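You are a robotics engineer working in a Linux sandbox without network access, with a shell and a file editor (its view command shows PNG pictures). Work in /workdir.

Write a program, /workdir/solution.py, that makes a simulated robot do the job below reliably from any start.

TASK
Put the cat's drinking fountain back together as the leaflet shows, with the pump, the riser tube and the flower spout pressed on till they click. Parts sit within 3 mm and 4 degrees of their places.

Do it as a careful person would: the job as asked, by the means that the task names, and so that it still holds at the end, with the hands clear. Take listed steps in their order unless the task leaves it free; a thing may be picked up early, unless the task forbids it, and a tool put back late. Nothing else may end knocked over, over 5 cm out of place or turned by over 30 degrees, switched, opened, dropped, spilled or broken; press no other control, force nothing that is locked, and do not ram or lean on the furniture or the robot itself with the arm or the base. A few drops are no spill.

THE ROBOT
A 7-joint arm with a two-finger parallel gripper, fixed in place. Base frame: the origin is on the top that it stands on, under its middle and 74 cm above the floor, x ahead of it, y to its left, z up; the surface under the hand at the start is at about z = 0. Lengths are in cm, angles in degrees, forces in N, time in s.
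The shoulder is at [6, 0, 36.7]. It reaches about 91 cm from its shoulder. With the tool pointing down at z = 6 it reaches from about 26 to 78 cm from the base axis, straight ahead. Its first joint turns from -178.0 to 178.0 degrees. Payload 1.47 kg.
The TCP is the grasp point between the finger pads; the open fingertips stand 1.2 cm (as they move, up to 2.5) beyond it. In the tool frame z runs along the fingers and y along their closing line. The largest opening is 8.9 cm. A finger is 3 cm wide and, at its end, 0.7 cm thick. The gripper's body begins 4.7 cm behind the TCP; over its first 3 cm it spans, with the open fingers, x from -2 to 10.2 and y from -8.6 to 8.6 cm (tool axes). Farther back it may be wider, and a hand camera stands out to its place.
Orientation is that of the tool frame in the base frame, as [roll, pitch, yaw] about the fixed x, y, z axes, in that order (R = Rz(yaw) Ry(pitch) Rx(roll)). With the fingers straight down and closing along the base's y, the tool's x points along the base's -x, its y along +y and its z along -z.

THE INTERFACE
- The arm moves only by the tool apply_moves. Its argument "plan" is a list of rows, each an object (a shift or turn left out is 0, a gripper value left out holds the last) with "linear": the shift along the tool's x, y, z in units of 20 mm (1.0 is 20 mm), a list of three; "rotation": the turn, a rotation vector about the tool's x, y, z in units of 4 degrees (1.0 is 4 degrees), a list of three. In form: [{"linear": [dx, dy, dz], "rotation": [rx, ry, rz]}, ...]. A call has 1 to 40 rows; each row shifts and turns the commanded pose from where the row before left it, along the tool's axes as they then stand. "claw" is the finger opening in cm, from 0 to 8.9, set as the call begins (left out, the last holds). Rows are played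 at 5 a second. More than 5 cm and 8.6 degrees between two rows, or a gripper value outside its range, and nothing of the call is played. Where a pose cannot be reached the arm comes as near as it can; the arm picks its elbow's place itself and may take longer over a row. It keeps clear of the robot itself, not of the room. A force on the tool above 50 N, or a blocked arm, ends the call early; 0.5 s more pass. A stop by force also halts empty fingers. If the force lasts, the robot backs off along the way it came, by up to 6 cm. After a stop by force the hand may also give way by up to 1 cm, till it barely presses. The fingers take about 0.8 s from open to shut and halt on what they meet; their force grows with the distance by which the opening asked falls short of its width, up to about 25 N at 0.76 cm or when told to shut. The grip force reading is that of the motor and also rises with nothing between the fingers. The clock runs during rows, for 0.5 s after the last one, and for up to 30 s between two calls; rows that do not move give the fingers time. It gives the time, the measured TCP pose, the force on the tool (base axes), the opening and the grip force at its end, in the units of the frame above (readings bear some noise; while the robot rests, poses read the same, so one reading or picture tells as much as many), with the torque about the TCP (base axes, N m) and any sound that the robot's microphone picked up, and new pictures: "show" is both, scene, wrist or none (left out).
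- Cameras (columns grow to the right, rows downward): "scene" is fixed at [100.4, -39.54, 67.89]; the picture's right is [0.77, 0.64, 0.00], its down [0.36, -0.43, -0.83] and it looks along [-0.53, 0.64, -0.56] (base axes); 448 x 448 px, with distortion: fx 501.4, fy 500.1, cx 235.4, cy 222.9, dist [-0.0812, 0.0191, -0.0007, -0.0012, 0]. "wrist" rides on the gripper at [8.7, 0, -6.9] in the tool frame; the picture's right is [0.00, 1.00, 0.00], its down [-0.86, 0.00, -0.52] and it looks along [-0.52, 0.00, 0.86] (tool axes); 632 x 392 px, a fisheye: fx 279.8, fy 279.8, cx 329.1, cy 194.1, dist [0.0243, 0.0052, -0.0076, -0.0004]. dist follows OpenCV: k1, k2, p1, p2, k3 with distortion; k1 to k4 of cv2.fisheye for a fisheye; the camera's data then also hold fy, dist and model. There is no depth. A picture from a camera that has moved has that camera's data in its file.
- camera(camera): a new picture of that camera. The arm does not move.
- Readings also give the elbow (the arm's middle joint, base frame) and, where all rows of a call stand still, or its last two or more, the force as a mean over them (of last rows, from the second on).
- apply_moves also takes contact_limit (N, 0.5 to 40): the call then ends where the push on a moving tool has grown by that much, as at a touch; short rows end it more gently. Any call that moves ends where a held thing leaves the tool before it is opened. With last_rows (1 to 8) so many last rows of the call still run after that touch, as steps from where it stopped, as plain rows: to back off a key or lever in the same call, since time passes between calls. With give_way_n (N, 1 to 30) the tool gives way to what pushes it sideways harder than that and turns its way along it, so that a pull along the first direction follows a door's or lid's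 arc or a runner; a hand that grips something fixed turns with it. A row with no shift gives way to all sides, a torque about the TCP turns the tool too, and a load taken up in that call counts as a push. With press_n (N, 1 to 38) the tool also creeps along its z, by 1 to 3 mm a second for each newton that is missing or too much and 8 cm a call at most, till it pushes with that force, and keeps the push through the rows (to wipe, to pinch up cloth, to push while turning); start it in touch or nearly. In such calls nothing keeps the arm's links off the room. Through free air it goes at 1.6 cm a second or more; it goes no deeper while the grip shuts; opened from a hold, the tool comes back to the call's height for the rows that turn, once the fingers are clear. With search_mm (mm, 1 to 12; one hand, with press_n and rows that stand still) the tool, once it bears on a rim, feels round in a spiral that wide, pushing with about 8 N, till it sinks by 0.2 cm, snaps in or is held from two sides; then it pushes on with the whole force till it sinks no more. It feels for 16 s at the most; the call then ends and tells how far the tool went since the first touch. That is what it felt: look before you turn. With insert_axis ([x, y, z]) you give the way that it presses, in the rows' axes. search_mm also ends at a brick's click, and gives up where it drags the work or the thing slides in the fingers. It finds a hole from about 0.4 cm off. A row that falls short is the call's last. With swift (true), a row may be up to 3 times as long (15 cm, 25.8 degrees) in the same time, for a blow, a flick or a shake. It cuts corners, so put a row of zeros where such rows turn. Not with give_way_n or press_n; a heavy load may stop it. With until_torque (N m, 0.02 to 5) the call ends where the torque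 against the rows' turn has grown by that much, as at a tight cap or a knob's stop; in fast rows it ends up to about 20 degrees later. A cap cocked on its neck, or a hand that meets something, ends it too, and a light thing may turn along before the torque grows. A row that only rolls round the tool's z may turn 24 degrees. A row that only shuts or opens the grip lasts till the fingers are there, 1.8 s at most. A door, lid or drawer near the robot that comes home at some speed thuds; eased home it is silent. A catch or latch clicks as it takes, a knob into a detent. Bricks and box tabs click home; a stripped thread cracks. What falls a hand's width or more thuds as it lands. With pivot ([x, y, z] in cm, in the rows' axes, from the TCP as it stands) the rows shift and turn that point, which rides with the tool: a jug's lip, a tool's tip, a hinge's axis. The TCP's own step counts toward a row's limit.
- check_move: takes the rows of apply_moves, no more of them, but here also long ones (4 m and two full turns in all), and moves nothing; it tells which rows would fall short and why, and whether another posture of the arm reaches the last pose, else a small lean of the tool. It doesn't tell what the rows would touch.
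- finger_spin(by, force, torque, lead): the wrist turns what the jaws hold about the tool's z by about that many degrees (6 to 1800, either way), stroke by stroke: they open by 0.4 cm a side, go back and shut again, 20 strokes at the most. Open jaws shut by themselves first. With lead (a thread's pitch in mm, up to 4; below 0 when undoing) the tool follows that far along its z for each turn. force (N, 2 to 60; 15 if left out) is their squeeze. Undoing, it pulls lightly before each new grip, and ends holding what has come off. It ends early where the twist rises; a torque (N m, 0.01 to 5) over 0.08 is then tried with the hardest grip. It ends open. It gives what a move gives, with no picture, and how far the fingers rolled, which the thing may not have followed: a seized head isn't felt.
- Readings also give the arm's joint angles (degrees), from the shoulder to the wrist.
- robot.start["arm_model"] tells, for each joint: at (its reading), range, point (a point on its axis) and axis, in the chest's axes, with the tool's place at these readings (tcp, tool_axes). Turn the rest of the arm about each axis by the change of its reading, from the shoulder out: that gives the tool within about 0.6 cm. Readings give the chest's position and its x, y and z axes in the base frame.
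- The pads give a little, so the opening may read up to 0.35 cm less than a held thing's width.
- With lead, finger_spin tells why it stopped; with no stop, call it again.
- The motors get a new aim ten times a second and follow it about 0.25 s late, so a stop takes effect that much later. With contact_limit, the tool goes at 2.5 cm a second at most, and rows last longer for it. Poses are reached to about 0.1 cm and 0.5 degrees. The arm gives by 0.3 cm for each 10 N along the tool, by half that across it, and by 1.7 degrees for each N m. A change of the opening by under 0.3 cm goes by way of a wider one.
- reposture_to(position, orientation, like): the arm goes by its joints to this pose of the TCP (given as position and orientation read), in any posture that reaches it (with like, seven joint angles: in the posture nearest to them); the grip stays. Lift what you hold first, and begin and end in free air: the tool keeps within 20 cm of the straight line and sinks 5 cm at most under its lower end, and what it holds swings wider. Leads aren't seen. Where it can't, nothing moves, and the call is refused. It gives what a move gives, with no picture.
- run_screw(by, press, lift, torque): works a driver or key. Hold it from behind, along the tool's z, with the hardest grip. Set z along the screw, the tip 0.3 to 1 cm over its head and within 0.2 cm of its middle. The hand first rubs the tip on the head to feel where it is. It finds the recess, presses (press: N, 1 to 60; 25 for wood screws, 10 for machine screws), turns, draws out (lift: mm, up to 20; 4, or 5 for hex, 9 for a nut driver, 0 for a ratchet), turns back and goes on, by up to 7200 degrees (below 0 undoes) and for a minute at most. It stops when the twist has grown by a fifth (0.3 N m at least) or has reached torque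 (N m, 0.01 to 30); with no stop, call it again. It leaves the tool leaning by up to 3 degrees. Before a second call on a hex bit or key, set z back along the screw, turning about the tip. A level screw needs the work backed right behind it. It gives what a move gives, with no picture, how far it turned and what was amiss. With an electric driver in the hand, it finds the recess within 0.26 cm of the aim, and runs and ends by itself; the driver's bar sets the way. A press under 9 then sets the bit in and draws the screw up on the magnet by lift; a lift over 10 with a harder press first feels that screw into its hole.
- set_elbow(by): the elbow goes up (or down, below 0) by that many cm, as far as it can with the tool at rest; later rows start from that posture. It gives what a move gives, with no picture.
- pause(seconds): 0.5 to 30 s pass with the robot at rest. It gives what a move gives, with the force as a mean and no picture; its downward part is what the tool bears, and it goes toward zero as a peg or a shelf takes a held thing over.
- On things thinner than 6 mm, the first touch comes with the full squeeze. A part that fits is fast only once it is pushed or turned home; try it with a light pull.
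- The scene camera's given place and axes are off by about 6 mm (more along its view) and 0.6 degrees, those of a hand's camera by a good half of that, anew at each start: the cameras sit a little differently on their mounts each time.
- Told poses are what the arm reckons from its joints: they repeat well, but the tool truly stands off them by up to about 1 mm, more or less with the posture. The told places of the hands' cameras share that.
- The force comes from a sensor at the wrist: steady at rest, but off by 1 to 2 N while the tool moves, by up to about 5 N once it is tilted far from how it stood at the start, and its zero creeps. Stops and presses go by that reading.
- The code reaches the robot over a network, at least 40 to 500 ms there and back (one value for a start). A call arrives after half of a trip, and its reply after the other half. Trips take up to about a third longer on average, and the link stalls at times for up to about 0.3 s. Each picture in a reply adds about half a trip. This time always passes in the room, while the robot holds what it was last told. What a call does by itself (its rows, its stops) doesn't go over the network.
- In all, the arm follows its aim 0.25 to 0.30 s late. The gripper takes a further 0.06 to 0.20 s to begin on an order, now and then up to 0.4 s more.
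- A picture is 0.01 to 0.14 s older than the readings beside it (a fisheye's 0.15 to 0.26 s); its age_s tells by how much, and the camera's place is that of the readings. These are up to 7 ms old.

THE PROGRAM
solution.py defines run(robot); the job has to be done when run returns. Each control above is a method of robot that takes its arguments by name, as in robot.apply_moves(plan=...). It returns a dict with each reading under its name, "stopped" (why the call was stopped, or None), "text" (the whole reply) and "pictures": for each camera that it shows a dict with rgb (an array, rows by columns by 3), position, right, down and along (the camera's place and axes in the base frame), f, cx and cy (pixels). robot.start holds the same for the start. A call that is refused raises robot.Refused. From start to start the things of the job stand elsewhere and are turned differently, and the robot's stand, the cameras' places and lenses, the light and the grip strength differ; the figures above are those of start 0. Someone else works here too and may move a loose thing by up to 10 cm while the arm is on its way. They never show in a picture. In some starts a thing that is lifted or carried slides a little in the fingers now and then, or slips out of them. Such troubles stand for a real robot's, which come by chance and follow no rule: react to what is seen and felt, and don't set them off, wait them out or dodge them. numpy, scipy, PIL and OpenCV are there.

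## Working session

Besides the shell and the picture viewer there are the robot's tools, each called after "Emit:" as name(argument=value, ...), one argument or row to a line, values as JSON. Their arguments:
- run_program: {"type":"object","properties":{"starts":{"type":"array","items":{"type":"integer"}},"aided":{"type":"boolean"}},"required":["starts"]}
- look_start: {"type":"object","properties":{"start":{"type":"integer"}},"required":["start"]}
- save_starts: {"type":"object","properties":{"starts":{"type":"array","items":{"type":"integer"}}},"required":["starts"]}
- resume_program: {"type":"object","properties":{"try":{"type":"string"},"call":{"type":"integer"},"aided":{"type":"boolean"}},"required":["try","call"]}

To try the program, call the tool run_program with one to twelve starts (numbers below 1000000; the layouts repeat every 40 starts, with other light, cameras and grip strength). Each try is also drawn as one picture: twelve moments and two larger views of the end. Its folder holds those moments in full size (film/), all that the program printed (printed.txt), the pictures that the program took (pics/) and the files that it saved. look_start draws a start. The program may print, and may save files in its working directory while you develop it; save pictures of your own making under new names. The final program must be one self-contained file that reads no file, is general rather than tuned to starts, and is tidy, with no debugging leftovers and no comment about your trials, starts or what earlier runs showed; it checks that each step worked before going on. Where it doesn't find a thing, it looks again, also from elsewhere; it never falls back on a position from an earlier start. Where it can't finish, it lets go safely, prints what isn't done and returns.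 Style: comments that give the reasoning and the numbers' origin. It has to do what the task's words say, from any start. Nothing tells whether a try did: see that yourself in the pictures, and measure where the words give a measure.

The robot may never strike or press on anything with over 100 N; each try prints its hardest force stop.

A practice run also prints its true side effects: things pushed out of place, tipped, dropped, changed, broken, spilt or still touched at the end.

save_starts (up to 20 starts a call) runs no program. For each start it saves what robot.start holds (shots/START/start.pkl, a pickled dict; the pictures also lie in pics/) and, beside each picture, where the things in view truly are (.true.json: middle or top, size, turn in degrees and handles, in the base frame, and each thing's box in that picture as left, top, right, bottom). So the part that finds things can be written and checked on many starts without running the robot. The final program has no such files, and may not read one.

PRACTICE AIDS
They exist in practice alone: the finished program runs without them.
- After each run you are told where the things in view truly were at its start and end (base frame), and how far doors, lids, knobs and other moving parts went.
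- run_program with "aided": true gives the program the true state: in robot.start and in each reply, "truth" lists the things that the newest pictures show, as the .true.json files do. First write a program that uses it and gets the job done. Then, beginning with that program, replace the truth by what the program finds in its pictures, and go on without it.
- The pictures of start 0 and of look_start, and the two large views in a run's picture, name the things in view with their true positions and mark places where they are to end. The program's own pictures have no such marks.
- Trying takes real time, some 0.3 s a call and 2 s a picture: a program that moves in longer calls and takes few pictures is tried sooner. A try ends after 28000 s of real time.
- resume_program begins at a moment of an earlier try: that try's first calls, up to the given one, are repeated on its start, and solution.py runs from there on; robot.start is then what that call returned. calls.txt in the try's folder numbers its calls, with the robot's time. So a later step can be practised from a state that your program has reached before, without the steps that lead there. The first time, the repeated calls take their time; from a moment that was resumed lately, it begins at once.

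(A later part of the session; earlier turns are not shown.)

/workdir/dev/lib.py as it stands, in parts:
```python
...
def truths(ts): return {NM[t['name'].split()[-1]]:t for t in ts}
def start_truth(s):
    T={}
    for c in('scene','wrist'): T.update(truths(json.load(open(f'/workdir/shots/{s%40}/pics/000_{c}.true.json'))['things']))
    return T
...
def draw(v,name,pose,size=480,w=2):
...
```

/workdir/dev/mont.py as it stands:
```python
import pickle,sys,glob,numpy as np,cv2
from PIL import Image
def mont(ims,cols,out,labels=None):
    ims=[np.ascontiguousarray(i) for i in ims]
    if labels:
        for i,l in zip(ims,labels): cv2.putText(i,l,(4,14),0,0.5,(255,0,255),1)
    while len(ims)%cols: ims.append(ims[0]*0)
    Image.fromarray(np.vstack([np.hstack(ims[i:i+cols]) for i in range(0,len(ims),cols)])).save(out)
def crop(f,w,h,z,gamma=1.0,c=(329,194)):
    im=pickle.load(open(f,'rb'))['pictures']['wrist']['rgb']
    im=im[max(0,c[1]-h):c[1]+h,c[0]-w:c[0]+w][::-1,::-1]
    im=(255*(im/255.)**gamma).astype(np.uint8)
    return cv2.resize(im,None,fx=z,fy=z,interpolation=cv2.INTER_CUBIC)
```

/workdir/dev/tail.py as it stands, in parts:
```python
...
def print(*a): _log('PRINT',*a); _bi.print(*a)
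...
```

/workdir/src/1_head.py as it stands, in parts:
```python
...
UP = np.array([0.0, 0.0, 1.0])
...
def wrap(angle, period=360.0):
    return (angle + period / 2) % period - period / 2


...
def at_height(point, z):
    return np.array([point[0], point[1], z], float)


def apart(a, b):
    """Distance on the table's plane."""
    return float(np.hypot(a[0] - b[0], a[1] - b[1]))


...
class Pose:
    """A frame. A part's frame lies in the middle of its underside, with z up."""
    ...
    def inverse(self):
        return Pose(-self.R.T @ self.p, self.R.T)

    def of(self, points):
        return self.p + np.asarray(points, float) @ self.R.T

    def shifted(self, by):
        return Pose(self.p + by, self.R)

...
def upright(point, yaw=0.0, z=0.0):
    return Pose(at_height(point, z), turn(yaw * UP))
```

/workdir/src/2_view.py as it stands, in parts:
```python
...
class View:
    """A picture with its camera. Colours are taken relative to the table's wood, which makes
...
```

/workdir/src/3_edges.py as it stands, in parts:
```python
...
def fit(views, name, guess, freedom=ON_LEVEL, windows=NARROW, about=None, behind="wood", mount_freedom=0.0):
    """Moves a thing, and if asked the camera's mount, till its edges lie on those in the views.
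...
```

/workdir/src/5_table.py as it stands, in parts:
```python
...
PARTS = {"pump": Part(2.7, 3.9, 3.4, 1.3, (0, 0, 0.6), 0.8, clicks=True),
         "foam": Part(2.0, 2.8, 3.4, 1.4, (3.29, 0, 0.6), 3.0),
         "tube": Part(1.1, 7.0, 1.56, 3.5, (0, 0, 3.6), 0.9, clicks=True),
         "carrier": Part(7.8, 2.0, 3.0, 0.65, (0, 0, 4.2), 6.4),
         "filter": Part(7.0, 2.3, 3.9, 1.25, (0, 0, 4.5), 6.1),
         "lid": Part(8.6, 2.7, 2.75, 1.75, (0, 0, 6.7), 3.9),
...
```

Emit:
run_program(
  starts=[0,1,3,8,9,13,15,22,30,33,37,38],
  aided=true,
)

```text
start 0: the program ran to its end; ended at 191 s after 134 calls; force stops 0; side effects: cf foam is still touched; picture: runs/014_start0/film.png
truly, at the start (base frame, cm): fountain basin middle [38.8, 33.3, 3.6], turned -101.0 degrees; foam block middle [36.6, 19.1, 1.4], turned 85.0 degrees; filter carrier middle [10.0, 39.6, 1.0], turned 0.0 degrees; carbon filter middle [78.1, 28.2, 1.2], turned 9.0 degrees; steel drinking lid middle [60.4, 40.7, 1.4], turned 0.0 degrees; cordless pump middle [38.7, 50.0, 2.0], turned -158.0 degrees; riser tube middle [46.7, 13.8, 3.5], turned 8.0 degrees; flower spout middle [28.6, 16.4, 1.4], turned 37.0 degrees
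truly, at the end (base frame, cm): fountain basin middle [38.8, 33.3, 3.6], turned -101.0 degrees; foam block middle [38.1, 30.2, 2.9], turned -102.0 degrees; filter carrier middle [10.0, 39.6, 1.0], turned 0.0 degrees; carbon filter middle [78.1, 28.2, 1.2], turned 9.0 degrees; steel drinking lid middle [60.4, 40.7, 1.4], turned 0.0 degrees; cordless pump middle [38.8, 33.3, 2.6], turned -101.0 degrees; riser tube middle [46.7, 13.8, 3.5], turned 8.0 degrees; flower spout middle [28.6, 16.4, 1.4], turned 37.0 degrees; leaflet middle [36.0, 64.5, 13.3], turned -1.0 degrees
the foam does not go home
Not done: held

start 1: the program ran to its end; ended at 110 s after 52 calls; force stops 0; side effects: none; picture: runs/014_start1/film.png
truly, at the start (base frame, cm): fountain basin middle [33.9, -41.7, 3.6], turned -27.0 degrees; foam block middle [29.5, -24.0, 1.4], turned -33.0 degrees; filter carrier middle [64.1, -33.8, 1.0], turned -149.0 degrees; carbon filter middle [-8.5, -29.5, 1.2], turned -177.0 degrees; steel drinking lid middle [10.6, -39.4, 1.4], turned -172.0 degrees; cordless pump middle [28.5, -17.9, 2.0], turned 112.0 degrees; riser tube middle [35.8, -18.6, 3.5], turned -156.0 degrees; flower spout middle [45.5, -20.1, 1.4], turned 48.0 degrees
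truly, at the end (base frame, cm): fountain basin middle [33.9, -41.7, 3.6], turned -27.0 degrees; foam block middle [33.1, -29.6, 1.4], turned -8.0 degrees; filter carrier middle [64.1, -33.8, 1.0], turned -149.0 degrees; carbon filter middle [-8.5, -29.5, 1.2], turned -177.0 degrees; steel drinking lid middle [10.6, -39.4, 1.4], turned -172.0 degrees; cordless pump middle [33.9, -41.7, 2.6], turned 153.0 degrees; riser tube middle [35.8, -18.6, 3.5], turned -156.0 degrees; flower spout middle [45.5, -20.1, 1.4], turned 48.0 degrees; leaflet middle [35.4, -65.2, 13.3], turned -178.0 degrees
the foam was moved
Not done: the hand finds no way to the foam

start 3: the program ran to its end; ended at 289 s after 150 calls; force stops 0; side effects: cf carrier is still touched; picture: runs/014_start3/film.png
truly, at the start (base frame, cm): fountain basin middle [41.7, 12.2, 3.6], turned 53.0 degrees; foam block middle [19.4, -8.5, 1.4], turned 47.0 degrees; filter carrier middle [73.3, 17.8, 1.0], turned -158.0 degrees; carbon filter middle [21.7, -33.2, 1.2], turned -156.0 degrees; steel drinking lid middle [38.1, -18.2, 1.4], turned -135.0 degrees; cordless pump middle [50.5, -4.4, 2.0], turned -144.0 degrees; riser tube middle [52.4, 23.0, 3.5], turned 49.0 degrees; flower spout middle [61.0, 3.6, 1.4], turned -46.0 degrees; leaflet middle [65.9, -22.8, 13.3], turned -129.0 degrees
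truly, at the end (base frame, cm): fountain basin middle [41.7, 12.2, 3.6], turned 53.0 degrees; foam block middle [43.7, 14.9, 2.0], turned 54.0 degrees; filter carrier middle [41.7, 12.1, 14.1], turned 143.0 degrees; carbon filter middle [21.7, -33.2, 1.2], turned -156.0 degrees; steel drinking lid middle [38.1, -18.2, 1.4], turned -135.0 degrees; cordless pump middle [41.7, 12.2, 2.6], turned -126.0 degrees; riser tube middle [41.7, 12.2, 7.1], turned 37.0 degrees; flower spout middle [61.0, 3.6, 1.4], turned -46.0 degrees; leaflet middle [65.9, -22.8, 13.3], turned -129.0 degrees
the basin is no longer where it was
Not done: held

start 8: the program ran to its end; ended at 118 s after 64 calls; force stops 0; side effects: none; picture: runs/014_start8/film.png
truly, at the start (base frame, cm): fountain basin middle [50.4, -10.8, 3.6], turned -11.0 degrees; foam block middle [46.7, -26.2, 1.4], turned -151.0 degrees; filter carrier middle [71.6, -12.6, 1.0], turned -180.0 degrees; carbon filter middle [23.3, 0.0, 1.2], turned -155.0 degrees; steel drinking lid middle [29.5, -20.5, 1.4], turned 180.0 degrees; cordless pump middle [76.0, 9.4, 2.0], turned -117.0 degrees; riser tube middle [52.5, -24.7, 3.5], turned -166.0 degrees; flower spout middle [64.2, 10.4, 1.4], turned 102.0 degrees
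truly, at the end (base frame, cm): fountain basin middle [50.4, -10.8, 3.6], turned -11.0 degrees; foam block middle [53.6, -11.5, 2.0], turned -11.0 degrees; filter carrier middle [71.6, -12.6, 1.0], turned -180.0 degrees; carbon filter middle [23.3, 0.0, 1.2], turned -155.0 degrees; steel drinking lid middle [29.5, -20.5, 1.4], turned 180.0 degrees; cordless pump middle [50.4, -10.8, 2.6], turned 170.0 degrees; riser tube middle [52.5, -24.7, 3.5], turned -166.0 degrees; flower spout middle [64.2, 10.4, 1.4], turned 102.0 degrees; leaflet middle [54.5, -42.0, 13.3], turned 179.0 degrees
                                    ~~~~~~~~~~~~~~~~~~~~~^^^^^^^^^^^^^^^^^^^^^^^^^^^^^^^
  File "solution.py", line 1116, in g
    r=f(**k); _S['call']+=1
           ~~~~~~~~~~~~^^
Refused: the rows must be a list of 1 to 40 entries

start 9: the program ran to its end; ended at 246 s after 183 calls; force stops 0; side effects: cf carrier is still touched; picture: runs/014_start9/film.png
truly, at the start (base frame, cm): fountain basin middle [49.6, -24.2, 3.6], turned 178.0 degrees; foam block middle [65.5, -11.8, 1.4], turned -40.0 degrees; filter carrier middle [80.2, -27.5, 1.0], turned 153.0 degrees; carbon filter middle [21.0, -12.3, 1.2], turned -176.0 degrees; steel drinking lid middle [29.8, -31.2, 1.4], turned -178.0 degrees; cordless pump middle [62.7, -39.0, 2.0], turned 117.0 degrees; riser tube middle [44.4, -10.8, 3.5], turned 79.0 degrees; flower spout middle [64.6, -28.6, 1.4], turned 166.0 degrees
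truly, at the end (base frame, cm): fountain basin middle [49.6, -24.2, 3.6], turned 178.0 degrees; filter carrier middle [49.5, -24.1, 14.1], turned 148.0 degrees; carbon filter middle [21.0, -12.3, 1.2], turned -176.0 degrees; steel drinking lid middle [29.8, -31.2, 1.4], turned -178.0 degrees; cordless pump middle [49.6, -24.2, 2.6], turned 178.0 degrees; riser tube middle [49.6, -24.2, 7.1], turned 95.0 degrees; flower spout middle [64.6, -28.6, 1.4], turned 166.0 degrees; leaflet middle [55.4, -56.3, 13.3], turned 179.0 degrees
the basin is no longer where it was
Not done: held

start 13: the program ran to its end; ended at 196 s after 119 calls; force stops 0; side effects: cf carrier is still touched; picture: runs/014_start13/film.png
truly, at the start (base frame, cm): fountain basin middle [44.6, 1.9, 3.6], turned 136.0 degrees; foam block middle [31.5, -4.0, 1.4], turned 25.0 degrees; filter carrier middle [26.5, 25.8, 1.0], turned -22.0 degrees; carbon filter middle [59.8, -35.6, 1.2], turned -69.0 degrees; steel drinking lid middle [66.8, -4.4, 1.4], turned -45.0 degrees; cordless pump middle [42.3, 19.3, 2.0], turned -105.0 degrees; riser tube middle [60.9, 10.7, 3.5], turned 38.0 degrees; flower spout middle [24.8, 4.9, 1.4], turned -164.0 degrees; leaflet middle [64.2, 26.5, 13.3], turned -46.0 degrees
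truly, at the end (base frame, cm): fountain basin middle [44.6, 1.9, 3.6], turned 136.0 degrees; foam block middle [42.2, 4.2, 2.0], turned 136.0 degrees; filter carrier middle [44.6, 1.9, 14.0], turned -14.0 degrees; carbon filter middle [59.8, -35.6, 1.2], turned -69.0 degrees; steel drinking lid middle [66.8, -4.4, 1.4], turned -45.0 degrees; cordless pump middle [44.6, 1.9, 2.6], turned -44.0 degrees; riser tube middle [44.6, 1.9, 7.1], turned 161.0 degrees; flower spout middle [24.8, 4.9, 1.4], turned -164.0 degrees; leaflet middle [64.2, 26.5, 13.3], turned -46.0 degrees
the basin is no longer where it was
Not done: held

start 15: the program ran to its end; ended at 230 s after 143 calls; force stops 0; side effects: cf carrier is still touched; picture: runs/014_start15/film.png
truly, at the start (base frame, cm): fountain basin middle [54.2, -10.0, 3.6], turned 92.0 degrees; foam block middle [40.4, -12.6, 1.4], turned 10.0 degrees; filter carrier middle [83.2, -23.9, 1.0], turned 172.0 degrees; carbon filter middle [22.5, -7.1, 1.2], turned 145.0 degrees; steel drinking lid middle [31.1, -27.3, 1.4], turned -180.0 degrees; cordless pump middle [62.7, -25.7, 2.0], turned 37.0 degrees; riser tube middle [54.4, -22.2, 3.5], turned -32.0 degrees; flower spout middle [46.3, -25.5, 1.4], turned 72.0 degrees
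truly, at the end (base frame, cm): fountain basin middle [54.2, -10.0, 3.6], turned 92.0 degrees; foam block middle [54.0, -6.6, 2.0], turned 90.0 degrees; filter carrier middle [54.2, -10.0, 14.1], turned -178.0 degrees; carbon filter middle [22.5, -7.1, 1.2], turned 145.0 degrees; steel drinking lid middle [31.1, -27.3, 1.4], turned -180.0 degrees; cordless pump middle [54.2, -10.0, 2.6], turned -88.0 degrees; flower spout middle [46.3, -25.5, 1.4], turned 72.0 degrees; leaflet middle [52.1, -50.0, 13.3], turned 177.0 degrees
the basin is no longer where it was
Not done: held

start 22: the program ran to its end; ended at 263 s after 145 calls; force stops 0; side effects: cf carrier is still touched; picture: runs/014_start22/film.png
truly, at the start (base frame, cm): fountain basin middle [33.9, 29.4, 3.6], turned -86.0 degrees; foam block middle [45.6, 44.5, 1.4], turned -135.0 degrees; filter carrier middle [44.9, 60.8, 1.0], turned -68.0 degrees; carbon filter middle [22.6, -2.4, 1.2], turned -75.0 degrees; steel drinking lid middle [40.5, 9.5, 1.4], turned -90.0 degrees; cordless pump middle [19.7, 40.9, 2.0], turned 142.0 degrees; riser tube middle [15.5, 48.8, 3.5], turned 179.0 degrees; flower spout middle [33.5, 42.8, 1.4], turned -98.0 degrees; leaflet middle [64.6, 27.5, 13.3], turned -90.0 degrees
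truly, at the end (base frame, cm): fountain basin middle [33.8, 29.4, 3.6], turned -86.0 degrees; filter carrier middle [33.9, 29.3, 14.1], turned -160.0 degrees; carbon filter middle [22.6, -2.4, 1.2], turned -75.0 degrees; steel drinking lid middle [40.5, 9.5, 1.4], turned -90.0 degrees; cordless pump middle [33.8, 29.4, 2.6], turned 94.0 degrees; riser tube middle [33.8, 29.4, 7.1], turned 151.0 degrees; flower spout middle [33.5, 42.8, 1.4], turned -98.0 degrees; leaflet middle [64.6, 27.5, 13.3], turned -90.0 degrees
the pump was moved
the basin is no longer where it was
Not done: held

start 30: the program ran to its end; ended at 163 s after 101 calls; force stops 0; side effects: cf carrier is still touched; picture: runs/014_start30/film.png
truly, at the start (base frame, cm): fountain basin middle [51.1, 26.0, 3.6], turned -4.0 degrees; foam block middle [72.5, 17.6, 1.4], turned 129.0 degrees; filter carrier middle [24.7, 23.3, 1.0], turned 2.0 degrees; carbon filter middle [88.7, 9.0, 1.2], turned -24.0 degrees; steel drinking lid middle [70.5, 30.5, 1.4], turned 0.0 degrees; cordless pump middle [37.6, 20.0, 2.0], turned 36.0 degrees; riser tube middle [43.9, -1.3, 3.5], turned -142.0 degrees; flower spout middle [56.1, 9.6, 1.4], turned -165.0 degrees
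truly, at the end (base frame, cm): fountain basin middle [51.1, 26.0, 3.6], turned -4.0 degrees; filter carrier middle [51.1, 26.0, 14.2], turned -19.0 degrees; carbon filter middle [88.7, 9.0, 1.2], turned -24.0 degrees; steel drinking lid middle [70.5, 30.5, 1.4], turned 0.0 degrees; cordless pump middle [51.1, 26.0, 2.6], turned -5.0 degrees; riser tube middle [51.1, 26.0, 7.1], turned -111.0 degrees; flower spout middle [56.1, 9.6, 1.4], turned -165.0 degrees; leaflet middle [46.0, 55.6, 13.3], turned 1.0 degrees
the basin is no longer where it was
Not done: held

start 33: the program ran to its end; ended at 188 s after 123 calls; force stops 0; side effects: cf carrier is still touched; picture: runs/014_start33/film.png
truly, at the start (base frame, cm): fountain basin middle [31.8, 23.5, 3.6], turned 36.0 degrees; foam block middle [53.2, 10.2, 1.4], turned -91.0 degrees; filter carrier middle [65.0, 40.1, 1.0], turned -161.0 degrees; carbon filter middle [14.5, -15.8, 1.2], turned -110.0 degrees; steel drinking lid middle [37.5, -5.0, 1.4], turned -144.0 degrees; cordless pump middle [51.6, 21.5, 2.0], turned 51.0 degrees; riser tube middle [54.1, 31.9, 3.5], turned 12.0 degrees; flower spout middle [45.0, 10.1, 1.4], turned 140.0 degrees; leaflet middle [67.1, -9.3, 13.3], turned -133.0 degrees
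truly, at the end (base frame, cm): fountain basin middle [31.7, 23.5, 3.6], turned 36.0 degrees; foam block middle [34.5, 25.4, 2.0], turned -145.0 degrees; filter carrier middle [31.8, 23.5, 14.2], turned -159.0 degrees; carbon filter middle [14.5, -15.8, 1.2], turned -110.0 degrees; steel drinking lid middle [37.5, -5.0, 1.4], turned -144.0 degrees; cordless pump middle [31.7, 23.5, 2.6], turned 35.0 degrees; flower spout middle [45.0, 10.1, 1.4], turned 140.0 degrees
the basin is no longer where it was
Not done: held

start 37: the program ran to its end; ended at 210 s after 152 calls; force stops 0; side effects: cf carrier is still touched; picture: runs/014_start37/film.png
truly, at the start (base frame, cm): fountain basin middle [37.4, 21.1, 3.6], turned 152.0 degrees; foam block middle [56.7, 16.6, 1.4], turned 169.0 degrees; filter carrier middle [10.5, 39.6, 1.0], turned 25.0 degrees; carbon filter middle [78.9, 40.6, 1.2], turned -11.0 degrees; steel drinking lid middle [60.5, 40.5, 1.4], turned 0.0 degrees; cordless pump middle [44.2, 45.1, 2.0], turned -44.0 degrees; riser tube middle [27.2, 41.6, 3.5], turned 176.0 degrees; flower spout middle [14.4, 23.3, 1.4], turned 127.0 degrees
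truly, at the end (base frame, cm): fountain basin middle [37.4, 21.0, 3.6], turned 152.0 degrees; foam block middle [34.4, 22.6, 2.0], turned 152.0 degrees; filter carrier middle [37.4, 21.1, 14.1], turned 2.0 degrees; carbon filter middle [78.9, 40.6, 1.2], turned -11.0 degrees; steel drinking lid middle [60.5, 40.5, 1.4], turned 0.0 degrees; cordless pump middle [37.4, 21.0, 2.6], turned -27.0 degrees; riser tube middle [37.4, 21.0, 7.1], turned 158.0 degrees; flower spout middle [14.4, 23.3, 1.4], turned 127.0 degrees; leaflet middle [34.5, 65.1, 13.3], turned -2.0 degrees
the basin is no longer where it was
Not done: held

start 38: the program ran to its end; ended at 174 s after 118 calls; force stops 0; side effects: cf carrier is still touched; picture: runs/014_start38/film.png
truly, at the start (base frame, cm): fountain basin middle [55.0, 19.5, 3.6], turned -6.0 degrees; foam block middle [41.5, 49.8, 1.4], turned 137.0 degrees; filter carrier middle [21.0, 38.3, 1.0], turned -5.0 degrees; carbon filter middle [84.9, 16.4, 1.2], turned 23.0 degrees; steel drinking lid middle [63.7, 41.3, 1.4], turned 5.0 degrees; cordless pump middle [30.3, 19.6, 2.0], turned 25.0 degrees; riser tube middle [39.7, 27.6, 3.5], turned 19.0 degrees; flower spout middle [41.8, 34.6, 1.4], turned 165.0 degrees
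truly, at the end (base frame, cm): fountain basin middle [55.0, 19.5, 3.6], turned -6.0 degrees; foam block middle [58.4, 19.1, 2.0], turned 174.0 degrees; filter carrier middle [55.1, 19.6, 13.9], turned -21.0 degrees; carbon filter middle [84.9, 16.4, 1.2], turned 23.0 degrees; steel drinking lid middle [63.7, 41.3, 1.4], turned 5.0 degrees; cordless pump middle [55.0, 19.5, 2.6], turned -6.0 degrees; flower spout middle [41.8, 34.6, 1.4], turned 165.0 degrees
the basin is no longer where it was
Not done: held
```

```bash
cd /workdir && grep -h "plant" runs/014_*/log.txt | cut -c1-150; cat > dev/ins.py <<'E'
import re,sys,glob
# per part: number of presses, snaps, pops
for d in sorted(glob.glob(f'/workdir/runs/{sys.argv[1]}_*'),key=lambda d:int(d.split('start')[1])):
    out=[];cur=None;part=None
    for l in open(d+'/log.txt'):
        if l.startswith('> take'): part=l.split()[2]
        if l.startswith('> push_home'): cur=[part[:4],0,''];out.append(cur)
        elif l.startswith('> take'): cur=None
        if cur and 'contact_limit' in l and 'apply' in l: cur[1]+=1
        m=re.search(r'heard: (.*?)( stopped|$)',l)
        if m: out[-1][2]+=''.join(w[0].upper() for w in re.findall('snap|pop|thud',m[1])) if out else ''
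        if l.startswith('PRINT'): out.append(['|'+l[6:60].strip(),'','|'])
    print(d.split('start')[1],' '.join(''.join(map(str,o)) for o in out))
E
python3 dev/ins.py 014; ./lg 014 0 "> push_home" 22 2
```

```text
    plant [-3.67 54.83  0.  ] None missing [] mount [ 0.1  -0.27 -0.09  0.35 -0.18 -0.07]
    plant [ 73.71 -55.     0.  ] [74.0, -56.0, 17.0] missing [] mount [ 0.11 -0.14 -0.26  0.16 -0.34 -0.08]
    plant [30. 48.  0.] None missing [] mount [-0.1  -0.46 -0.77 -0.28 -0.12  0.35]
    plant [ 93.4 -40.8   0. ] None missing [] mount [ 0.25  0.33 -0.19 -0.1   0.06  0.38]
    plant [54.5 73.5  0. ] None missing [] mount [-0.11  0.54  0.26 -0.22 -0.08  0.52]
    plant [91. 13.  0.] None missing [] mount [-0.21  0.14  0.37 -0.61  0.57 -0.47]
    plant [ 6.8 45.4  0. ] None missing [] mount [ 0.22 -0.15 -0.07 -0.4  -0.44  0.57]
    plant [89.8 26.4  0. ] None missing [] mount [ 0.16 -0.    1.    0.06 -0.04  0.11]
    plant [-4.2 55.6  0. ] None missing [] mount [-0.35  0.21  0.08  0.18  0.37  0.2 ]
    plant [ 5. 56.  0.] None missing [] mount [-0.26  0.66  0.07  0.12  0.12  0.17]
    plant [ 93.5 -36.    0. ] None missing [] mount [-0.07 -0.12  0.33  0.35  0.23 -0.47]
    plant [ 94. -45.   0.] None missing [] mount [ 0.21 -0.24 -0.26  0.09  0.32 -0.23]
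0 pump1S foam19 |the foam does not go home| |Not done: held|
1 pump1S |the foam was moved| |Not done: the hand finds no way to the foam|
3 pump1S foam4 tube1S |the basin is no longer where it was| |Not done: held|
8 pump1S foam1
9 pump6S foam9 tube1S |the basin is no longer where it was| |Not done: held|
13 pump1S foam4 tube1S |the basin is no longer where it was| |Not done: held|
15 pump1S foam8 tube1S |the basin is no longer where it was| |Not done: held|
22 |the pump was moved| pump4S foam3 tube1S |the basin is no longer where it was| |Not done: held|
30 pump1S foam2 tube1S |the basin is no longer where it was| |Not done: held|
33 pump4S foam4 tube1S |the basin is no longer where it was| |Not done: held|
37 pump4S foam6 tube1S |the basin is no longer where it was| |Not done: held|
38 pump1S foam6 tube1S |the basin is no longer where it was| |Not done: held|
> push_home
 #59 apply 5 t 103.5 [38.28, 29.63, 8.2] F [0.1, 0.0, 0.0] T [-0.01, 0.0, 0.0] gap 3.39
 #60 apply 28 {'cl': 4} t 108.3 [38.27, 29.61, 5.51] F [-0.2, 0.0, 0.5] T [-0.02, -0.02, 0.0] gap 3.39 STOP21
 hold foam [0.3, 0.01, 0.02, 0.05] moved [-0.01 -0. -0.01] [0.01 -0.02 -0.03] err [-0.1 -0.25 -0.13] yaw -0.6 tilt 0.1/0 p25
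 #62 apply 4 t 110.0 [38.3, 29.63, 5.82] F [0.0, 0.3, 0.0] T [-0.05, -0.01, 0.01] gap 3.39
 #63 apply 3 t 111.3 [38.3, 29.63, 5.82] F [-0.1, 0.0, 0.0] T [-0.01, -0.01, -0.01] gap 3.39
 #64 apply 12 {'cl': 4} t 112.8 [38.31, 29.64, 5.54] F [0.0, -0.1, 0.4] T [-0.01, 0.03, 0.0] gap 3.39 STOP4
 hold foam [0.3, 0.0, 0.03, 0.03] moved [0. 0. 0.] [0. 0. 0.] err [-0.06 -0.22 -0.2] yaw -0.6 tilt 0.2/0 p26
 #66 apply 3 t 114.3 [38.3, 29.66, 5.84] F [0.1, 0.0, 0.0] T [0.0, 0.02, 0.0] gap 3.39
 #67 apply 3 t 115.5 [38.15, 29.67, 5.87] F [-0.1, 0.1, 0.4] T [-0.02, -0.03, 0.01] gap 3.39
 #68 apply 13 {'cl': 4} t 117.1 [38.21, 29.7, 5.58] F [-0.4, -0.2, 0.7] T [0.0, -0.03, 0.01] gap 3.39 STOP4
 hold foam [0.29, 0.0, 0.02, 0.01] moved [0. 0. 0.] [0. 0. 0.] err [-0.14 -0.24 -0.16] yaw -0.1 tilt 0.4/0 p27
 #70 apply 4 t 118.8 [38.2, 29.7, 5.89] F [0.2, 0.1, 0.1] T [0.0, 0.02, 0.01] gap 3.39
 #71 apply 3 t 120.1 [38.13, 29.49, 5.88] F [0.2, 0.2, -0.2] T [-0.02, 0.03, 0.0] gap 3.39
 #72 apply 13 {'cl': 4} t 121.9 [38.14, 29.52, 5.37] F [-0.2, -0.2, 0.4] T [-0.03, 0.01, 0.0] gap 3.39 STOP6
 hold foam [0.29, 0.0, 0.03, 0.02] moved [0. 0. 0.] [0. 0. 0.] err [-0.03 -0.24 -0.17] yaw -0.6 tilt 0.2/0 p28
 #74 apply 3 t 123.3 [38.12, 29.51, 5.68] F [0.0, -0.1, 0.0] T [0.01, 0.0, 0.0] gap 3.39
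 #75 apply 3 t 124.6 [38.25, 29.72, 5.66] F [-0.1, 0.1, 0.0] T [-0.02, -0.02, 0.0] gap 3.39
 #76 apply 11 {'cl': 4} t 125.9 [38.27, 29.73, 5.58] F [-0.2, 0.2, 0.3] T [-0.03, 0.01, 0.0] gap 3.39 STOP3
 hold foam [0.3, 0.0, 0.03, 0.04] moved [0. 0. 0.] [0. 0. 0.] err [-0.08 -0.25 -0.16] yaw -0.6 tilt 0.4/0 p29
 #78 apply 3 t 127.4 [38.28, 29.73, 5.86] F [0.0, 0.0, -0.2] T [0.0, 0.0, 0.01] gap 3.39
 #79 apply 3 t 128.6 [38.13, 29.59, 5.87] F [0.2, 0.4, 0.0] T [-0.05, 0.02, 0.01] gap 3.39
```

```bash
cd /workdir && ./lg 014 0 "> take foam" 34 1 | cut -c1-170 | grep -v "^ #.*check" | tail -24; cat > dev/d1.py <<'E'
exec(open('/workdir/dev/lib.py').read())
# d1 run name cols ids...: draw the program's belief (held pose or things)
def load(run,i):
    r=pickle.load(open(f'/workdir/runs/{run}/p{i:03d}.pkl','rb')); v=View(r['pictures']['wrist'],r['gap'],r['mount'],r['wood'])
    return r,v
if __name__=='__main__':
    run,name,cols=sys.argv[1:4]; ims=[]
    for i in map(int,sys.argv[4:]):
        r,v=load(run,i)
        pose=Pose(*r['tool'])@Pose(*r['in_hand']) if r['held']==name else Pose(*r['things'][name.split()[0]])
        ims.append(draw(v,name,pose,400)[::-1,::-1])
    mont(ims,int(cols),'/tmp/m.png',sys.argv[4:])
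E
python3 dev/d1.py 014_start0 foam 4 19 20 21 22 23 24 25 35
```

```text
 fit foam 1 sup 0.98 at [36.7 19.18 0.] moved [-0. 0.07 0.] [0. 0. -0.08] err [0.1 0.08 -0.] yaw -0.1 tilt 0.0/0 p20
 #51 apply 1 {'claw': 3.0} t 89.8 [36.76, 19.8, 3.79] F [0.1, 0.2, 0.1] T [-0.03, 0.01, 0.0] gap 3.39
 fit foam 1 sup 1.00 at [36.8 19.2 0.] moved [0.1 0.02 0.] [0. 0. 0.43] err [0.1 0.1 0.] yaw 0.4 tilt 0.0/1 p21
 #53 apply 5 t 91.7 [36.71, 19.75, 6.83] F [0.2, -0.2, 0.2] T [0.04, 0.02, 0.0] gap 3.39
 hold foam [0.64, 0.82, 0.36, 0.31] moved [-0.06 -0.02 0.26] [-0.02 -0.14 0.29] err [0.09 0.1 -0.02] yaw 0.1 tilt 0.1/0 p22
> put_in
 #55 apply 29 t 98.4 [38.29, 29.59, 13.72] F [-0.1, -0.3, 0.1] T [0.04, -0.02, 0.01] gap 3.39
 hold foam [0.5, 0.83, 0.19, 0.18] moved [-0.09 0.07 0.28] [-0.12 -0.26 0.37] err [-0.07 -0.14 -0.21] yaw -0.0 tilt 0.3/0 p23
 fit basin 1 sup 0.86 at [38.93 33.27 0.] moved [0.03 -0.04 0.] [0. 0. -0.12] err [0.13 -0.03 -0.] yaw -0.8 tilt 0.0/0
 #57 apply 12 {'cl': 4} t 101.7 [38.23, 29.62, 8.89] F [0.1, 0.0, 0.3] T [0.0, 0.01, 0.0] gap 3.39
 hold foam [0.56, 0.52, 0.29, 0.55] moved [-0.04 0.02 0.02] [-0.03 -0.13 0.07] err [-0.11 -0.25 -0.16] yaw -0.2 tilt 0.4/0 p24
> push_home
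 #59 apply 5 t 103.5 [38.28, 29.63, 8.2] F [0.1, 0.0, 0.0] T [-0.01, 0.0, 0.0] gap 3.39
 #60 apply 28 {'cl': 4} t 108.3 [38.27, 29.61, 5.51] F [-0.2, 0.0, 0.5] T [-0.02, -0.02, 0.0] gap 3.39 STOP21
 hold foam [0.3, 0.01, 0.02, 0.05] moved [-0.01 -0. -0.01] [0.01 -0.02 -0.03] err [-0.1 -0.25 -0.13] yaw -0.6 tilt 0.1/0 p25
 #62 apply 4 t 110.0 [38.3, 29.63, 5.82] F [0.0, 0.3, 0.0] T [-0.05, -0.01, 0.01] gap 3.39
 #63 apply 3 t 111.3 [38.3, 29.63, 5.82] F [-0.1, 0.0, 0.0] T [-0.01, -0.01, -0.01] gap 3.39
 #64 apply 12 {'cl': 4} t 112.8 [38.31, 29.64, 5.54] F [0.0, -0.1, 0.4] T [-0.01, 0.03, 0.0] gap 3.39 STOP4
 hold foam [0.3, 0.0, 0.03, 0.03] moved [0. 0. 0.] [0. 0. 0.] err [-0.06 -0.22 -0.2] yaw -0.6 tilt 0.2/0 p26
 #66 apply 3 t 114.3 [38.3, 29.66, 5.84] F [0.1, 0.0, 0.0] T [0.0, 0.02, 0.0] gap 3.39
 #67 apply 3 t 115.5 [38.15, 29.67, 5.87] F [-0.1, 0.1, 0.4] T [-0.02, -0.03, 0.01] gap 3.39
 #68 apply 13 {'cl': 4} t 117.1 [38.21, 29.7, 5.58] F [-0.4, -0.2, 0.7] T [0.0, -0.03, 0.01] gap 3.39 STOP4
 hold foam [0.29, 0.0, 0.02, 0.01] moved [0. 0. 0.] [0. 0. 0.] err [-0.14 -0.24 -0.16] yaw -0.1 tilt 0.4/0 p27
 #70 apply 4 t 118.8 [38.2, 29.7, 5.89] F [0.2, 0.1, 0.1] T [0.0, 0.02, 0.01] gap 3.39
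```

View /tmp/m.png

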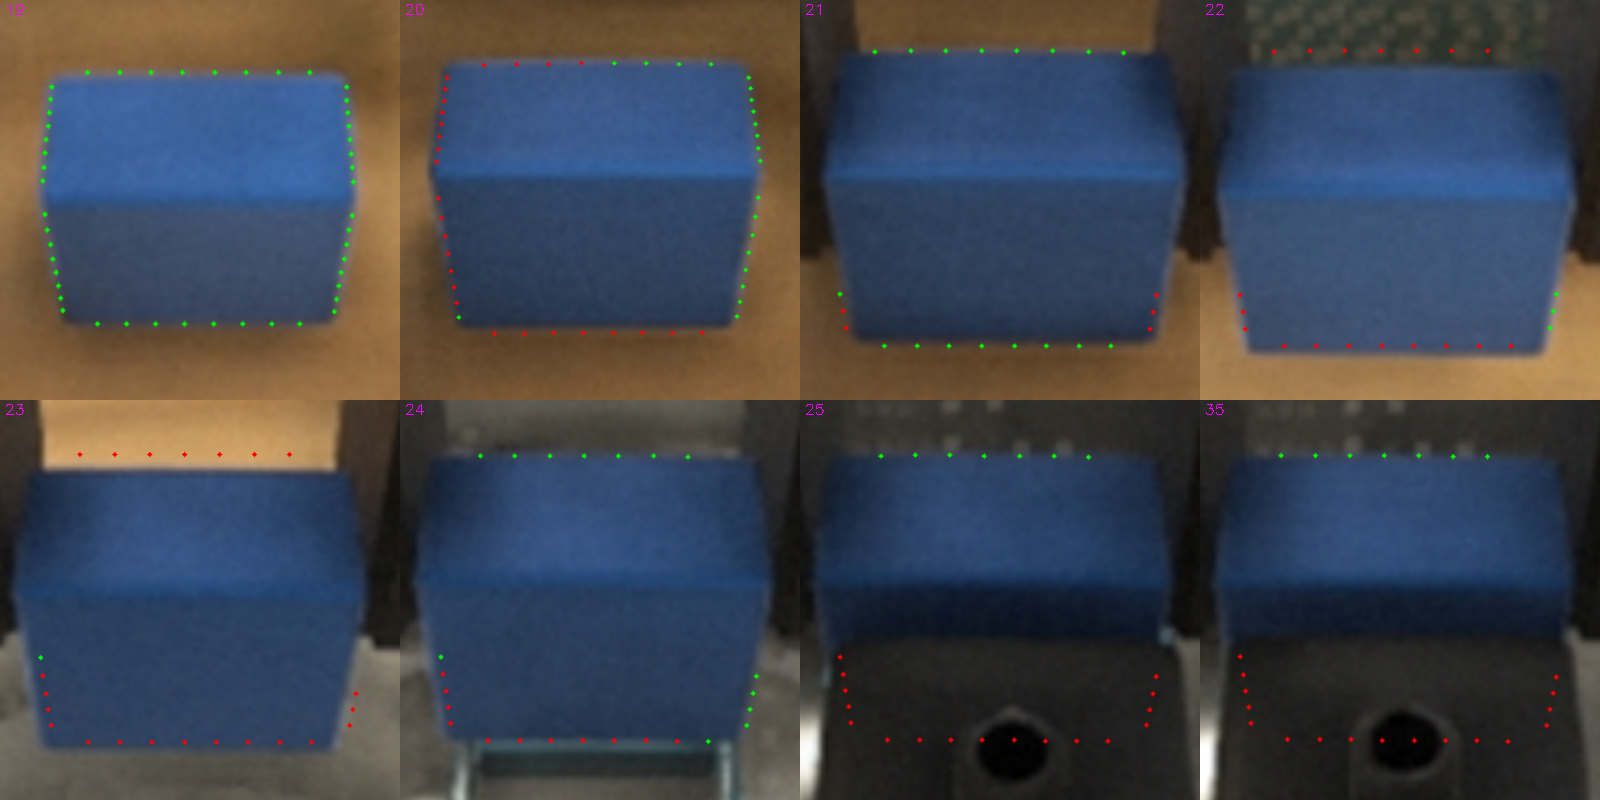

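```bash
cd /workdir && cat > dev/d2.py <<'E'
exec(open('/workdir/dev/lib.py').read())
run,name=sys.argv[1:3]
for d in sorted(glob.glob(f'/workdir/runs/{run}_*'),key=lambda d:int(d.split('start')[1])):
    out=[]; B=None; last=None
    for f in sorted(glob.glob(d+'/p[0-9]*.pkl')):
        r=pickle.load(open(f,'rb')); T=truths(r['truth'])
        if 'basin' in T: B=upright(T['basin']['centre'],T['basin']['yaw'])
        if 'basin' not in r['things'] or name not in T: continue
        t=B.inverse().of(T[name]['centre'])-[0,0,PARTS[name].height/2]
        if r['held']==name:
            b=Pose(*r['things']['basin']).inverse()@Pose(*r['tool'])@Pose(*r['in_hand'])
            if b.p[2]<PARTS[name].seat[2]+PARTS[name].entry+1.3 and np.hypot(*b.p[:2])<5: out.append('%.2f,%.2f,%.1f/%.2f,%.2f,%.1f'%(*b.p,*t)); last=1
        elif last: out.append('END %.2f,%.2f,%.1f'%tuple(t)); last=None
    print(d.split('start')[1],' | '.join(out[:5]+out[5:][-1:]))
E
python3 dev/d2.py 014 foam; python3 dev/d2.py 014 pump; python3 - <<'E'
exec(open('/workdir/dev/lib.py').read())
T=start_truth(0); print(T['foam'],T['pump'])
E
```

```text
0 3.25,0.01,4.6/3.02,0.18,4.7 | 3.27,0.05,1.2/3.02,0.18,1.3 | 3.24,0.07,1.2/3.02,0.18,1.4 | 3.17,-0.02,1.2/2.92,0.16,1.4 | 3.39,-0.07,1.0/3.16,0.00,1.2 | 3.46,-0.15,1.0/3.18,-0.10,1.2
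1 
3 3.31,-0.04,4.5/3.50,0.01,4.6 | 3.26,-0.03,1.1/3.50,0.01,1.2 | 3.39,-0.15,1.2/3.56,-0.07,1.3 | 3.32,0.09,1.1/3.52,0.15,1.2 | END 3.36,0.03,0.6
8 3.28,-0.05,4.5/3.18,-0.10,4.5 | END 3.27,-0.08,0.6
9 3.26,0.02,4.5/3.20,0.01,4.6 | 3.25,-0.03,1.2/3.20,0.01,1.3 | 3.18,-0.05,1.2/3.11,-0.09,1.3 | 3.34,-0.12,1.1/3.21,-0.09,1.2 | 3.37,0.09,1.1/3.30,0.12,1.2 | END 3.40,-0.08,0.6
13 3.26,0.03,4.5/3.39,-0.06,4.6 | 3.29,-0.01,1.1/3.39,-0.06,1.2 | 3.20,-0.10,1.2/3.32,-0.13,1.3 | 3.39,-0.09,1.2/3.53,-0.20,1.3 | END 3.32,0.01,0.6
15 3.28,0.03,4.5/3.41,0.28,4.6 | 3.31,-0.15,1.1/3.50,0.08,1.2 | 3.29,-0.19,1.1/3.50,0.08,1.2 | 3.34,0.05,1.3/3.51,0.28,1.4 | 3.13,0.06,1.3/3.32,0.38,1.4 | END 3.40,-0.02,0.6
22 3.33,0.00,4.6/3.51,0.06,4.6 | 3.19,-0.04,1.0/3.41,-0.04,1.1 | 3.25,0.13,1.2/3.52,0.15,1.2 | END 3.41,-0.04,0.6
30 3.26,-0.03,4.5/3.21,-0.08,4.6 | 3.42,-0.03,1.1/3.31,0.03,1.2 | END 3.31,0.03,0.6
33 3.31,0.01,4.5/3.52,-0.09,4.6 | 3.20,0.01,1.1/3.44,-0.03,1.2 | 3.49,-0.08,1.4/3.68,-0.20,1.4 | 3.31,0.16,1.1/3.50,0.05,1.2 | END 3.38,-0.11,0.6
37 3.20,-0.05,4.6/3.09,-0.06,4.6 | 3.30,-0.00,1.1/3.22,-0.10,1.2 | 3.15,-0.01,1.3/3.09,-0.06,1.3 | 3.40,-0.06,1.1/3.36,-0.14,1.2 | 3.29,0.03,1.2/3.22,-0.10,1.2 | END 3.31,-0.05,0.6
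38 3.35,-0.01,4.4/3.42,-0.04,4.6 | 3.35,0.06,1.1/3.51,0.07,1.2 | 3.41,-0.03,1.2/3.62,-0.02,1.3 | 3.23,0.11,1.0/3.41,0.06,1.1 | 3.24,-0.03,1.1/3.43,-0.14,1.2 | END 3.42,-0.04,0.6
0 0.05,0.12,2.3/-0.02,0.10,2.3 | END 0.00,0.00,0.7
1 -0.03,-0.13,2.4/-0.04,-0.13,2.3 | END 0.00,0.00,0.7
3 -0.06,-0.03,2.3/0.06,-0.08,2.2 | END 0.00,0.00,0.7
8 0.00,-0.01,2.2/0.00,0.00,2.3 | END 0.00,0.00,0.7
9 0.01,-0.05,2.3/0.00,-0.10,2.2 | 0.02,0.04,1.1/-0.10,-0.00,1.1 | -0.13,-0.01,1.2/-0.20,-0.01,1.2 | 0.01,-0.10,1.1/-0.10,-0.10,1.1 | 0.05,0.06,1.1/-0.10,-0.00,1.1 | END 0.00,0.00,0.6
13 0.05,0.02,2.4/-0.07,0.07,2.5 | END 0.00,0.00,0.7
15 0.07,0.02,2.4/0.10,-0.00,2.3 | END 0.00,0.00,0.6
22 -0.08,-0.02,2.4/-0.11,-0.09,2.3 | -0.00,-0.01,1.1/-0.11,-0.09,1.1 | -0.08,0.07,1.1/-0.10,0.01,1.1 | -0.04,-0.04,1.1/-0.11,-0.09,1.1 | END 0.00,0.00,0.6
30 0.03,0.07,2.4/0.00,0.00,2.3 | END 0.00,0.00,0.7
33 0.03,-0.02,2.4/0.08,-0.06,2.3 | 0.04,-0.01,1.1/0.08,-0.06,1.1 | 0.05,-0.07,1.2/0.08,-0.06,1.1 | 0.07,0.12,1.2/0.06,0.08,1.1 | END 0.00,0.00,0.6
37 -0.00,-0.02,2.3/-0.09,-0.05,2.4 | 0.06,-0.07,1.2/-0.09,-0.05,1.2 | -0.08,0.03,1.1/-0.22,-0.01,1.3 | 0.01,-0.04,1.2/-0.09,-0.05,1.2 | END 0.00,0.00,0.7
38 -0.02,-0.05,2.3/0.01,-0.10,2.3 | END 0.00,0.00,0.6
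{'name': 'foam block', 'centre': [36.6, 19.1, 1.4], 'size': [1.8, 3.4, 2.8], 'yaw': 85.0, 'tilt': 0, 'foot_top_z': [0.0, 2.8], 'box': [343, 67, 361, 94]} {'name': 'cordless pump', 'centre': [38.7, 50.0, 2.0], 'size': [4.0, 3.4, 3.9], 'yaw': -158.0, 'tilt': 0, 'foot_top_z': [0.0, 3.9], 'box': [517, 94, 546, 130]}
```

```bash
cd /workdir && cat > dev/d3.py <<'E'
exec(open('/workdir/dev/lib.py').read())
# relative error (belief - truth) of held part vs basin, in tool axes, with the hold as first measured and z-only updates
res={}
for d in sorted(sum([glob.glob(f'/workdir/runs/{a}_*') for a in sys.argv[1:]],[])):
    B=None; H=None; acc=[]; name=None
    for f in sorted(glob.glob(d+'/p[0-9]*.pkl')):
        r=pickle.load(open(f,'rb')); T=truths(r.get('truth',[]))
        if 'basin' in T: B=np.array(T['basin']['centre'])
        if not r['held']:
            if acc: res.setdefault(name,[]).append(np.mean(acc,0))
            H=None; acc=[]; continue
        name=r['held']; tool=Pose(*r['tool']); v=View(r['pictures']['wrist'],r['gap'],r['mount'],r['wood'])
        if H is None: H=Pose(*r['in_hand']); first=True
        bb=Pose(*r['things']['basin'])
        fs=[fit([v],name,(tool@H).shifted(-s*UP),(0.005,0.005,0.3,.05,.05,.05),about=tool,behind='wood' if apart(tool.p,bb.p)>6 else 'basin') for s in (0,.3,.6)]
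        b=max(fs,key=lambda f:f.support) if max(f.support for f in fs)>fs[0].support+.1 else fs[0]
        if b.support>.3: H=tool.inverse()@b.pose
        p=tool@H
        if name in T and apart(p.p,bb.p)<5 and not first and p.p[2]<PARTS[name].seat[2]+PARTS[name].entry+1.3:
            c=p.of([0,0,PARTS[name].height/2]); e=(c-bb.p)-(T[name]['centre']-at_height(B,0)); acc.append(e@tool.R)
        first=False
for n,e in res.items():
    e=np.array(e); print(n,len(e),'mean',e.mean(0),'sd',e.std(0),'x:',e[:,0])
E
python3 dev/d3.py 014 012
```

```text
pump 23 mean [-0.03 -0.01 -0.01] sd [0.05 0.04 0.05] x: [-0.01 -0.01  0.14 -0.05 -0.01 -0.05 -0.08 -0.02 -0.01 -0.   -0.08 -0.03 -0.06 -0.08  0.08 -0.07 -0.1  -0.03 -0.09 -0.01 -0.03 -0.05 -0.07]
foam 18 mean [-0.08 -0.    0.03] sd [0.07 0.09 0.04] x: [-0.03 -0.17 -0.19 -0.12 -0.    0.03 -0.11 -0.03  0.02 -0.11 -0.16 -0.15 -0.06 -0.2  -0.04 -0.04 -0.07 -0.05]
tube 17 mean [-0.01 -0.02  0.  ] sd [0.05 0.05 0.05] x: [ 0.09 -0.06 -0.08 -0.01  0.07 -0.1   0.01  0.    0.04  0.   -0.05 -0.03 -0.03  0.   -0.02 -0.04 -0.  ]
carrier 8 mean [-0.04 -0.03 -0.03] sd [0.06 0.05 0.03] x: [-0.1  -0.05  0.06 -0.03 -0.11 -0.09  0.06 -0.02]
filter 8 mean [-0.04 -0.04 -0.01] sd [0.05 0.03 0.03] x: [-0.02 -0.04 -0.   -0.02 -0.16  0.01 -0.08 -0.02]
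lid 8 mean [-0.05 -0.03  0.04] sd [0.06 0.04 0.02] x: [-0.1  -0.07  0.05 -0.05 -0.11 -0.13  0.05 -0.06]
flower 8 mean [-0.01 -0.05  0.02] sd [0.05 0.04 0.05] x: [ 0.07 -0.01  0.04  0.   -0.07 -0.07 -0.03  0.02]
```

```bash
cd /workdir && cat > dev/d4.py <<'E'
exec(open('/workdir/dev/lib.py').read())
# in-hand pose: post-grip fit vs pre-grip fit
res={}
for d in sorted(sum([glob.glob(f'/workdir/runs/{a}_*') for a in sys.argv[1:]],[])):
    R=[pickle.load(open(f,'rb')) for f in sorted(glob.glob(d+'/p[0-9]*.pkl'))]
    for i in range(3,len(R)):
        if R[i]['held'] and not R[i-1]['held']:
            n=R[i]['held']; H=Pose(*R[i]['in_hand']); tool=Pose(*R[i-1]['tool'])
            if H.tilt<178: continue
            row=[H.p[1],wrap(H.yaw,180) if n in('pump','foam') else 0]
            for k in (2,3,4):
                r=R[i-k]; v=View(r['pictures']['wrist'],r['gap'],r['mount'],r['wood'])
                f=fit([v],n,tool@H,windows=(7,4,3,2)); row.append((tool.inverse()@f.pose).p[0]-H.p[0])
            res.setdefault(n,[]).append(row)
for n,e in res.items():
    e=np.array(e); print(n,len(e),'y,yaw,dx(pre-post) 3x mean',e.mean(0),'sd',e.std(0))
E
python3 dev/d4.py 014 012
```

```text
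pump 23 y,yaw,dx(pre-post) 3x mean [-0.02  0.1  -0.01  0.   -0.01] sd [0.03 0.6  0.03 0.04 0.04]
foam 19 y,yaw,dx(pre-post) 3x mean [-0.01 -0.21  0.03  0.04  0.04] sd [0.08 0.73 0.04 0.04 0.04]
tube 17 y,yaw,dx(pre-post) 3x mean [-0.01  0.    0.   -0.03 -0.02] sd [0.04 0.   0.01 0.03 0.02]
carrier 17 y,yaw,dx(pre-post) 3x mean [-0.01  0.    0.   -0.01 -0.01] sd [0.03 0.   0.02 0.02 0.04]
filter 8 y,yaw,dx(pre-post) 3x mean [0.01 0.   0.01 0.01 0.02] sd [0.04 0.   0.01 0.03 0.03]
lid 8 y,yaw,dx(pre-post) 3x mean [-0.    0.    0.01  0.01  0.02] sd [0.04 0.   0.02 0.02 0.04]
flower 8 y,yaw,dx(pre-post) 3x mean [-0.01  0.    0.   -0.01  0.01] sd [0.03 0.   0.02 0.03 0.03]
```

```bash
cd /workdir && for s in 0 1 3 8 9 13 15 22 30 33 37 38; do grep -A5 "> release" runs/014_start$s/log.txt | grep -E "fit (pump|foam|tube)" | sed 's/ at \[[^]]*\]//; s/  */ /g; s/err.*//' | tr '\n' ' '; echo; done | cut -c1-260; grep -h "fit basin+tube" runs/014_*/log.txt | sed 's/ at \[[^]]*\]//; s/  */ /g' | cut -c1-100 | head -8
```

```text
 fit pump 1 sup 0.66 moved [ 0.02 -0.03 0.05] [ 0.02 0.3 -0.12]  
 fit pump 1 sup 0.65 moved [-0.02 0.03 0.02] [-1.01 0.44 -0.41]  
 fit pump 1 sup 0.50 moved [-0.02 -0.03 0.04] [ 0.23 -0.06 0.34]   fit foam 1 sup 0.65 moved [-0.06 0.06 0.05] [-0.52 -0.39 0.68]   fit tube 1 sup 0.96 moved [-0. -0.02 0.16] [-0.47 0.12 -0. ]  
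 fit pump 1 sup 0.62 moved [0.01 0.03 0.09] [-0.11 0.18 0.95]   fit foam 1 sup 0.53 moved [-0.03 -0.01 0.05] [ 0.15 -0.41 -0.28]  
 fit pump 1 sup 0.62 moved [-0.03 0.05 0.09] [-0.39 -0.33 0.7 ]   fit foam 1 sup 0.57 moved [-0.01 0.05 0.18] [-0.76 -0.21 0.72]   fit tube 1 sup 0.92 moved [-0. -0.01 0.08] [-0.21 0.02 0. ]  
 fit pump 1 sup 0.47 moved [-0. 0.02 -0.03] [ 0.38 0.67 -0.2 ]   fit foam 1 sup 0.66 moved [-0. 0.02 0.08] [-0.9 -0.47 -0.11]   fit tube 1 sup 1.00 moved [-0.03 0.02 0.02] [ 0.23 0.06 -0. ]  
 fit pump 1 sup 0.67 moved [-0.01 0.04 -0.02] [ 0.61 0.07 -0.37]   fit foam 1 sup 0.57 moved [-0.01 0.01 0.02] [ 0.3 -0.07 -1.14]   fit tube 1 sup 1.00 moved [0.01 0.02 0.08] [ 0.01 -0.07 0. ]  
 fit pump 1 sup 0.64 moved [ 0.01 -0.01 0.07] [-0.13 -0.39 -0.84]   fit foam 1 sup 0.53 moved [-0.01 0. 0.04] [ 0.05 0.01 -0.3 ]   fit tube 1 sup 1.00 moved [ 0.01 -0.01 0.1 ] [ 0.07 -0.26 -0. ]  
 fit pump 1 sup 0.74 moved [ 0.02 -0.05 0.05] [-0.21 -0.04 -0.56]   fit foam 1 sup 0.56 moved [-0.04 0.02 0.09] [-0.4 -0.72 0.4 ]   fit tube 1 sup 0.92 moved [-0.02 0.04 0.13] [ 0.03 0.11 -0. ]  
 fit pump 1 sup 0.71 moved [-0.03 0.01 0.17] [ 0.09 -0.18 0.31]   fit foam 1 sup 0.56 moved [ 0.03 -0.02 0.15] [ 0.21 0.37 -0.28]   fit tube 1 sup 1.00 moved [ 0. -0.02 0.14] [-0.2 0.1 -0. ]  
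 fit pump 1 sup 0.72 moved [-0.01 -0.03 0.05] [ 0.23 -0.58 0.96]   fit foam 1 sup 0.54 moved [-0. 0.01 0.17] [-0.22 0.05 -0.35]   fit tube 1 sup 1.00 moved [0.01 0.04 0.04] [ 0.14 -0.22 -0. ]  
 fit pump 1 sup 0.70 moved [ 0.03 -0.06 0.01] [ 0.07 -0.73 -0.77]   fit foam 1 sup 0.41 moved [ 0.04 0.02 -0.13] [-0.35 0.62 -0.01]   fit tube 1 sup 1.00 moved [-0.02 0. 0.1 ] [-0.12 0.31 0. ]  
 fit basin+tube 1 sup 1.00 moved [ 0.01 -0.02 0. ] [0. 0. 0.] err [ 0.04 -0.04 -0. ] yaw 0.0 tilt 0.
 fit basin+tube 1 sup 0.00 moved [0. 0. 0.] [0. 0. 0.] err [ 0.04 -0.04 -0. ] yaw 0.0 tilt 0.0/0
 fit basin+tube 1 sup 0.98 moved [-0.01 0.01 0. ] [ 0. 0. -0.] err [ 0.06 0.05 -0. ] yaw -0.6 tilt 0
 fit basin+tube 1 sup 0.00 moved [0. 0. 0.] [0. 0. 0.] err [ 0.06 0.05 -0. ] yaw -0.6 tilt 0.0/0
 fit basin+tube 1 sup 1.00 moved [-0.02 -0.04 0. ] [0. 0. 0.] err [-0.1 -0.11 0. ] yaw 0.4 tilt 0.0/
 fit basin+tube 1 sup 0.00 moved [0. 0. 0.] [0. 0. 0.] err [-0.1 -0.11 0. ] yaw 0.4 tilt 0.0/0
 fit basin+tube 1 sup 0.99 moved [-0.03 -0. 0. ] [0. 0. 0.] err [-0.06 0.02 -0. ] yaw 1.0 tilt 0.0/0
 fit basin+tube 1 sup 0.00 moved [0. 0. 0.] [0. 0. 0.] err [-0.06 0.02 -0. ] yaw 1.0 tilt 0.0/0
```

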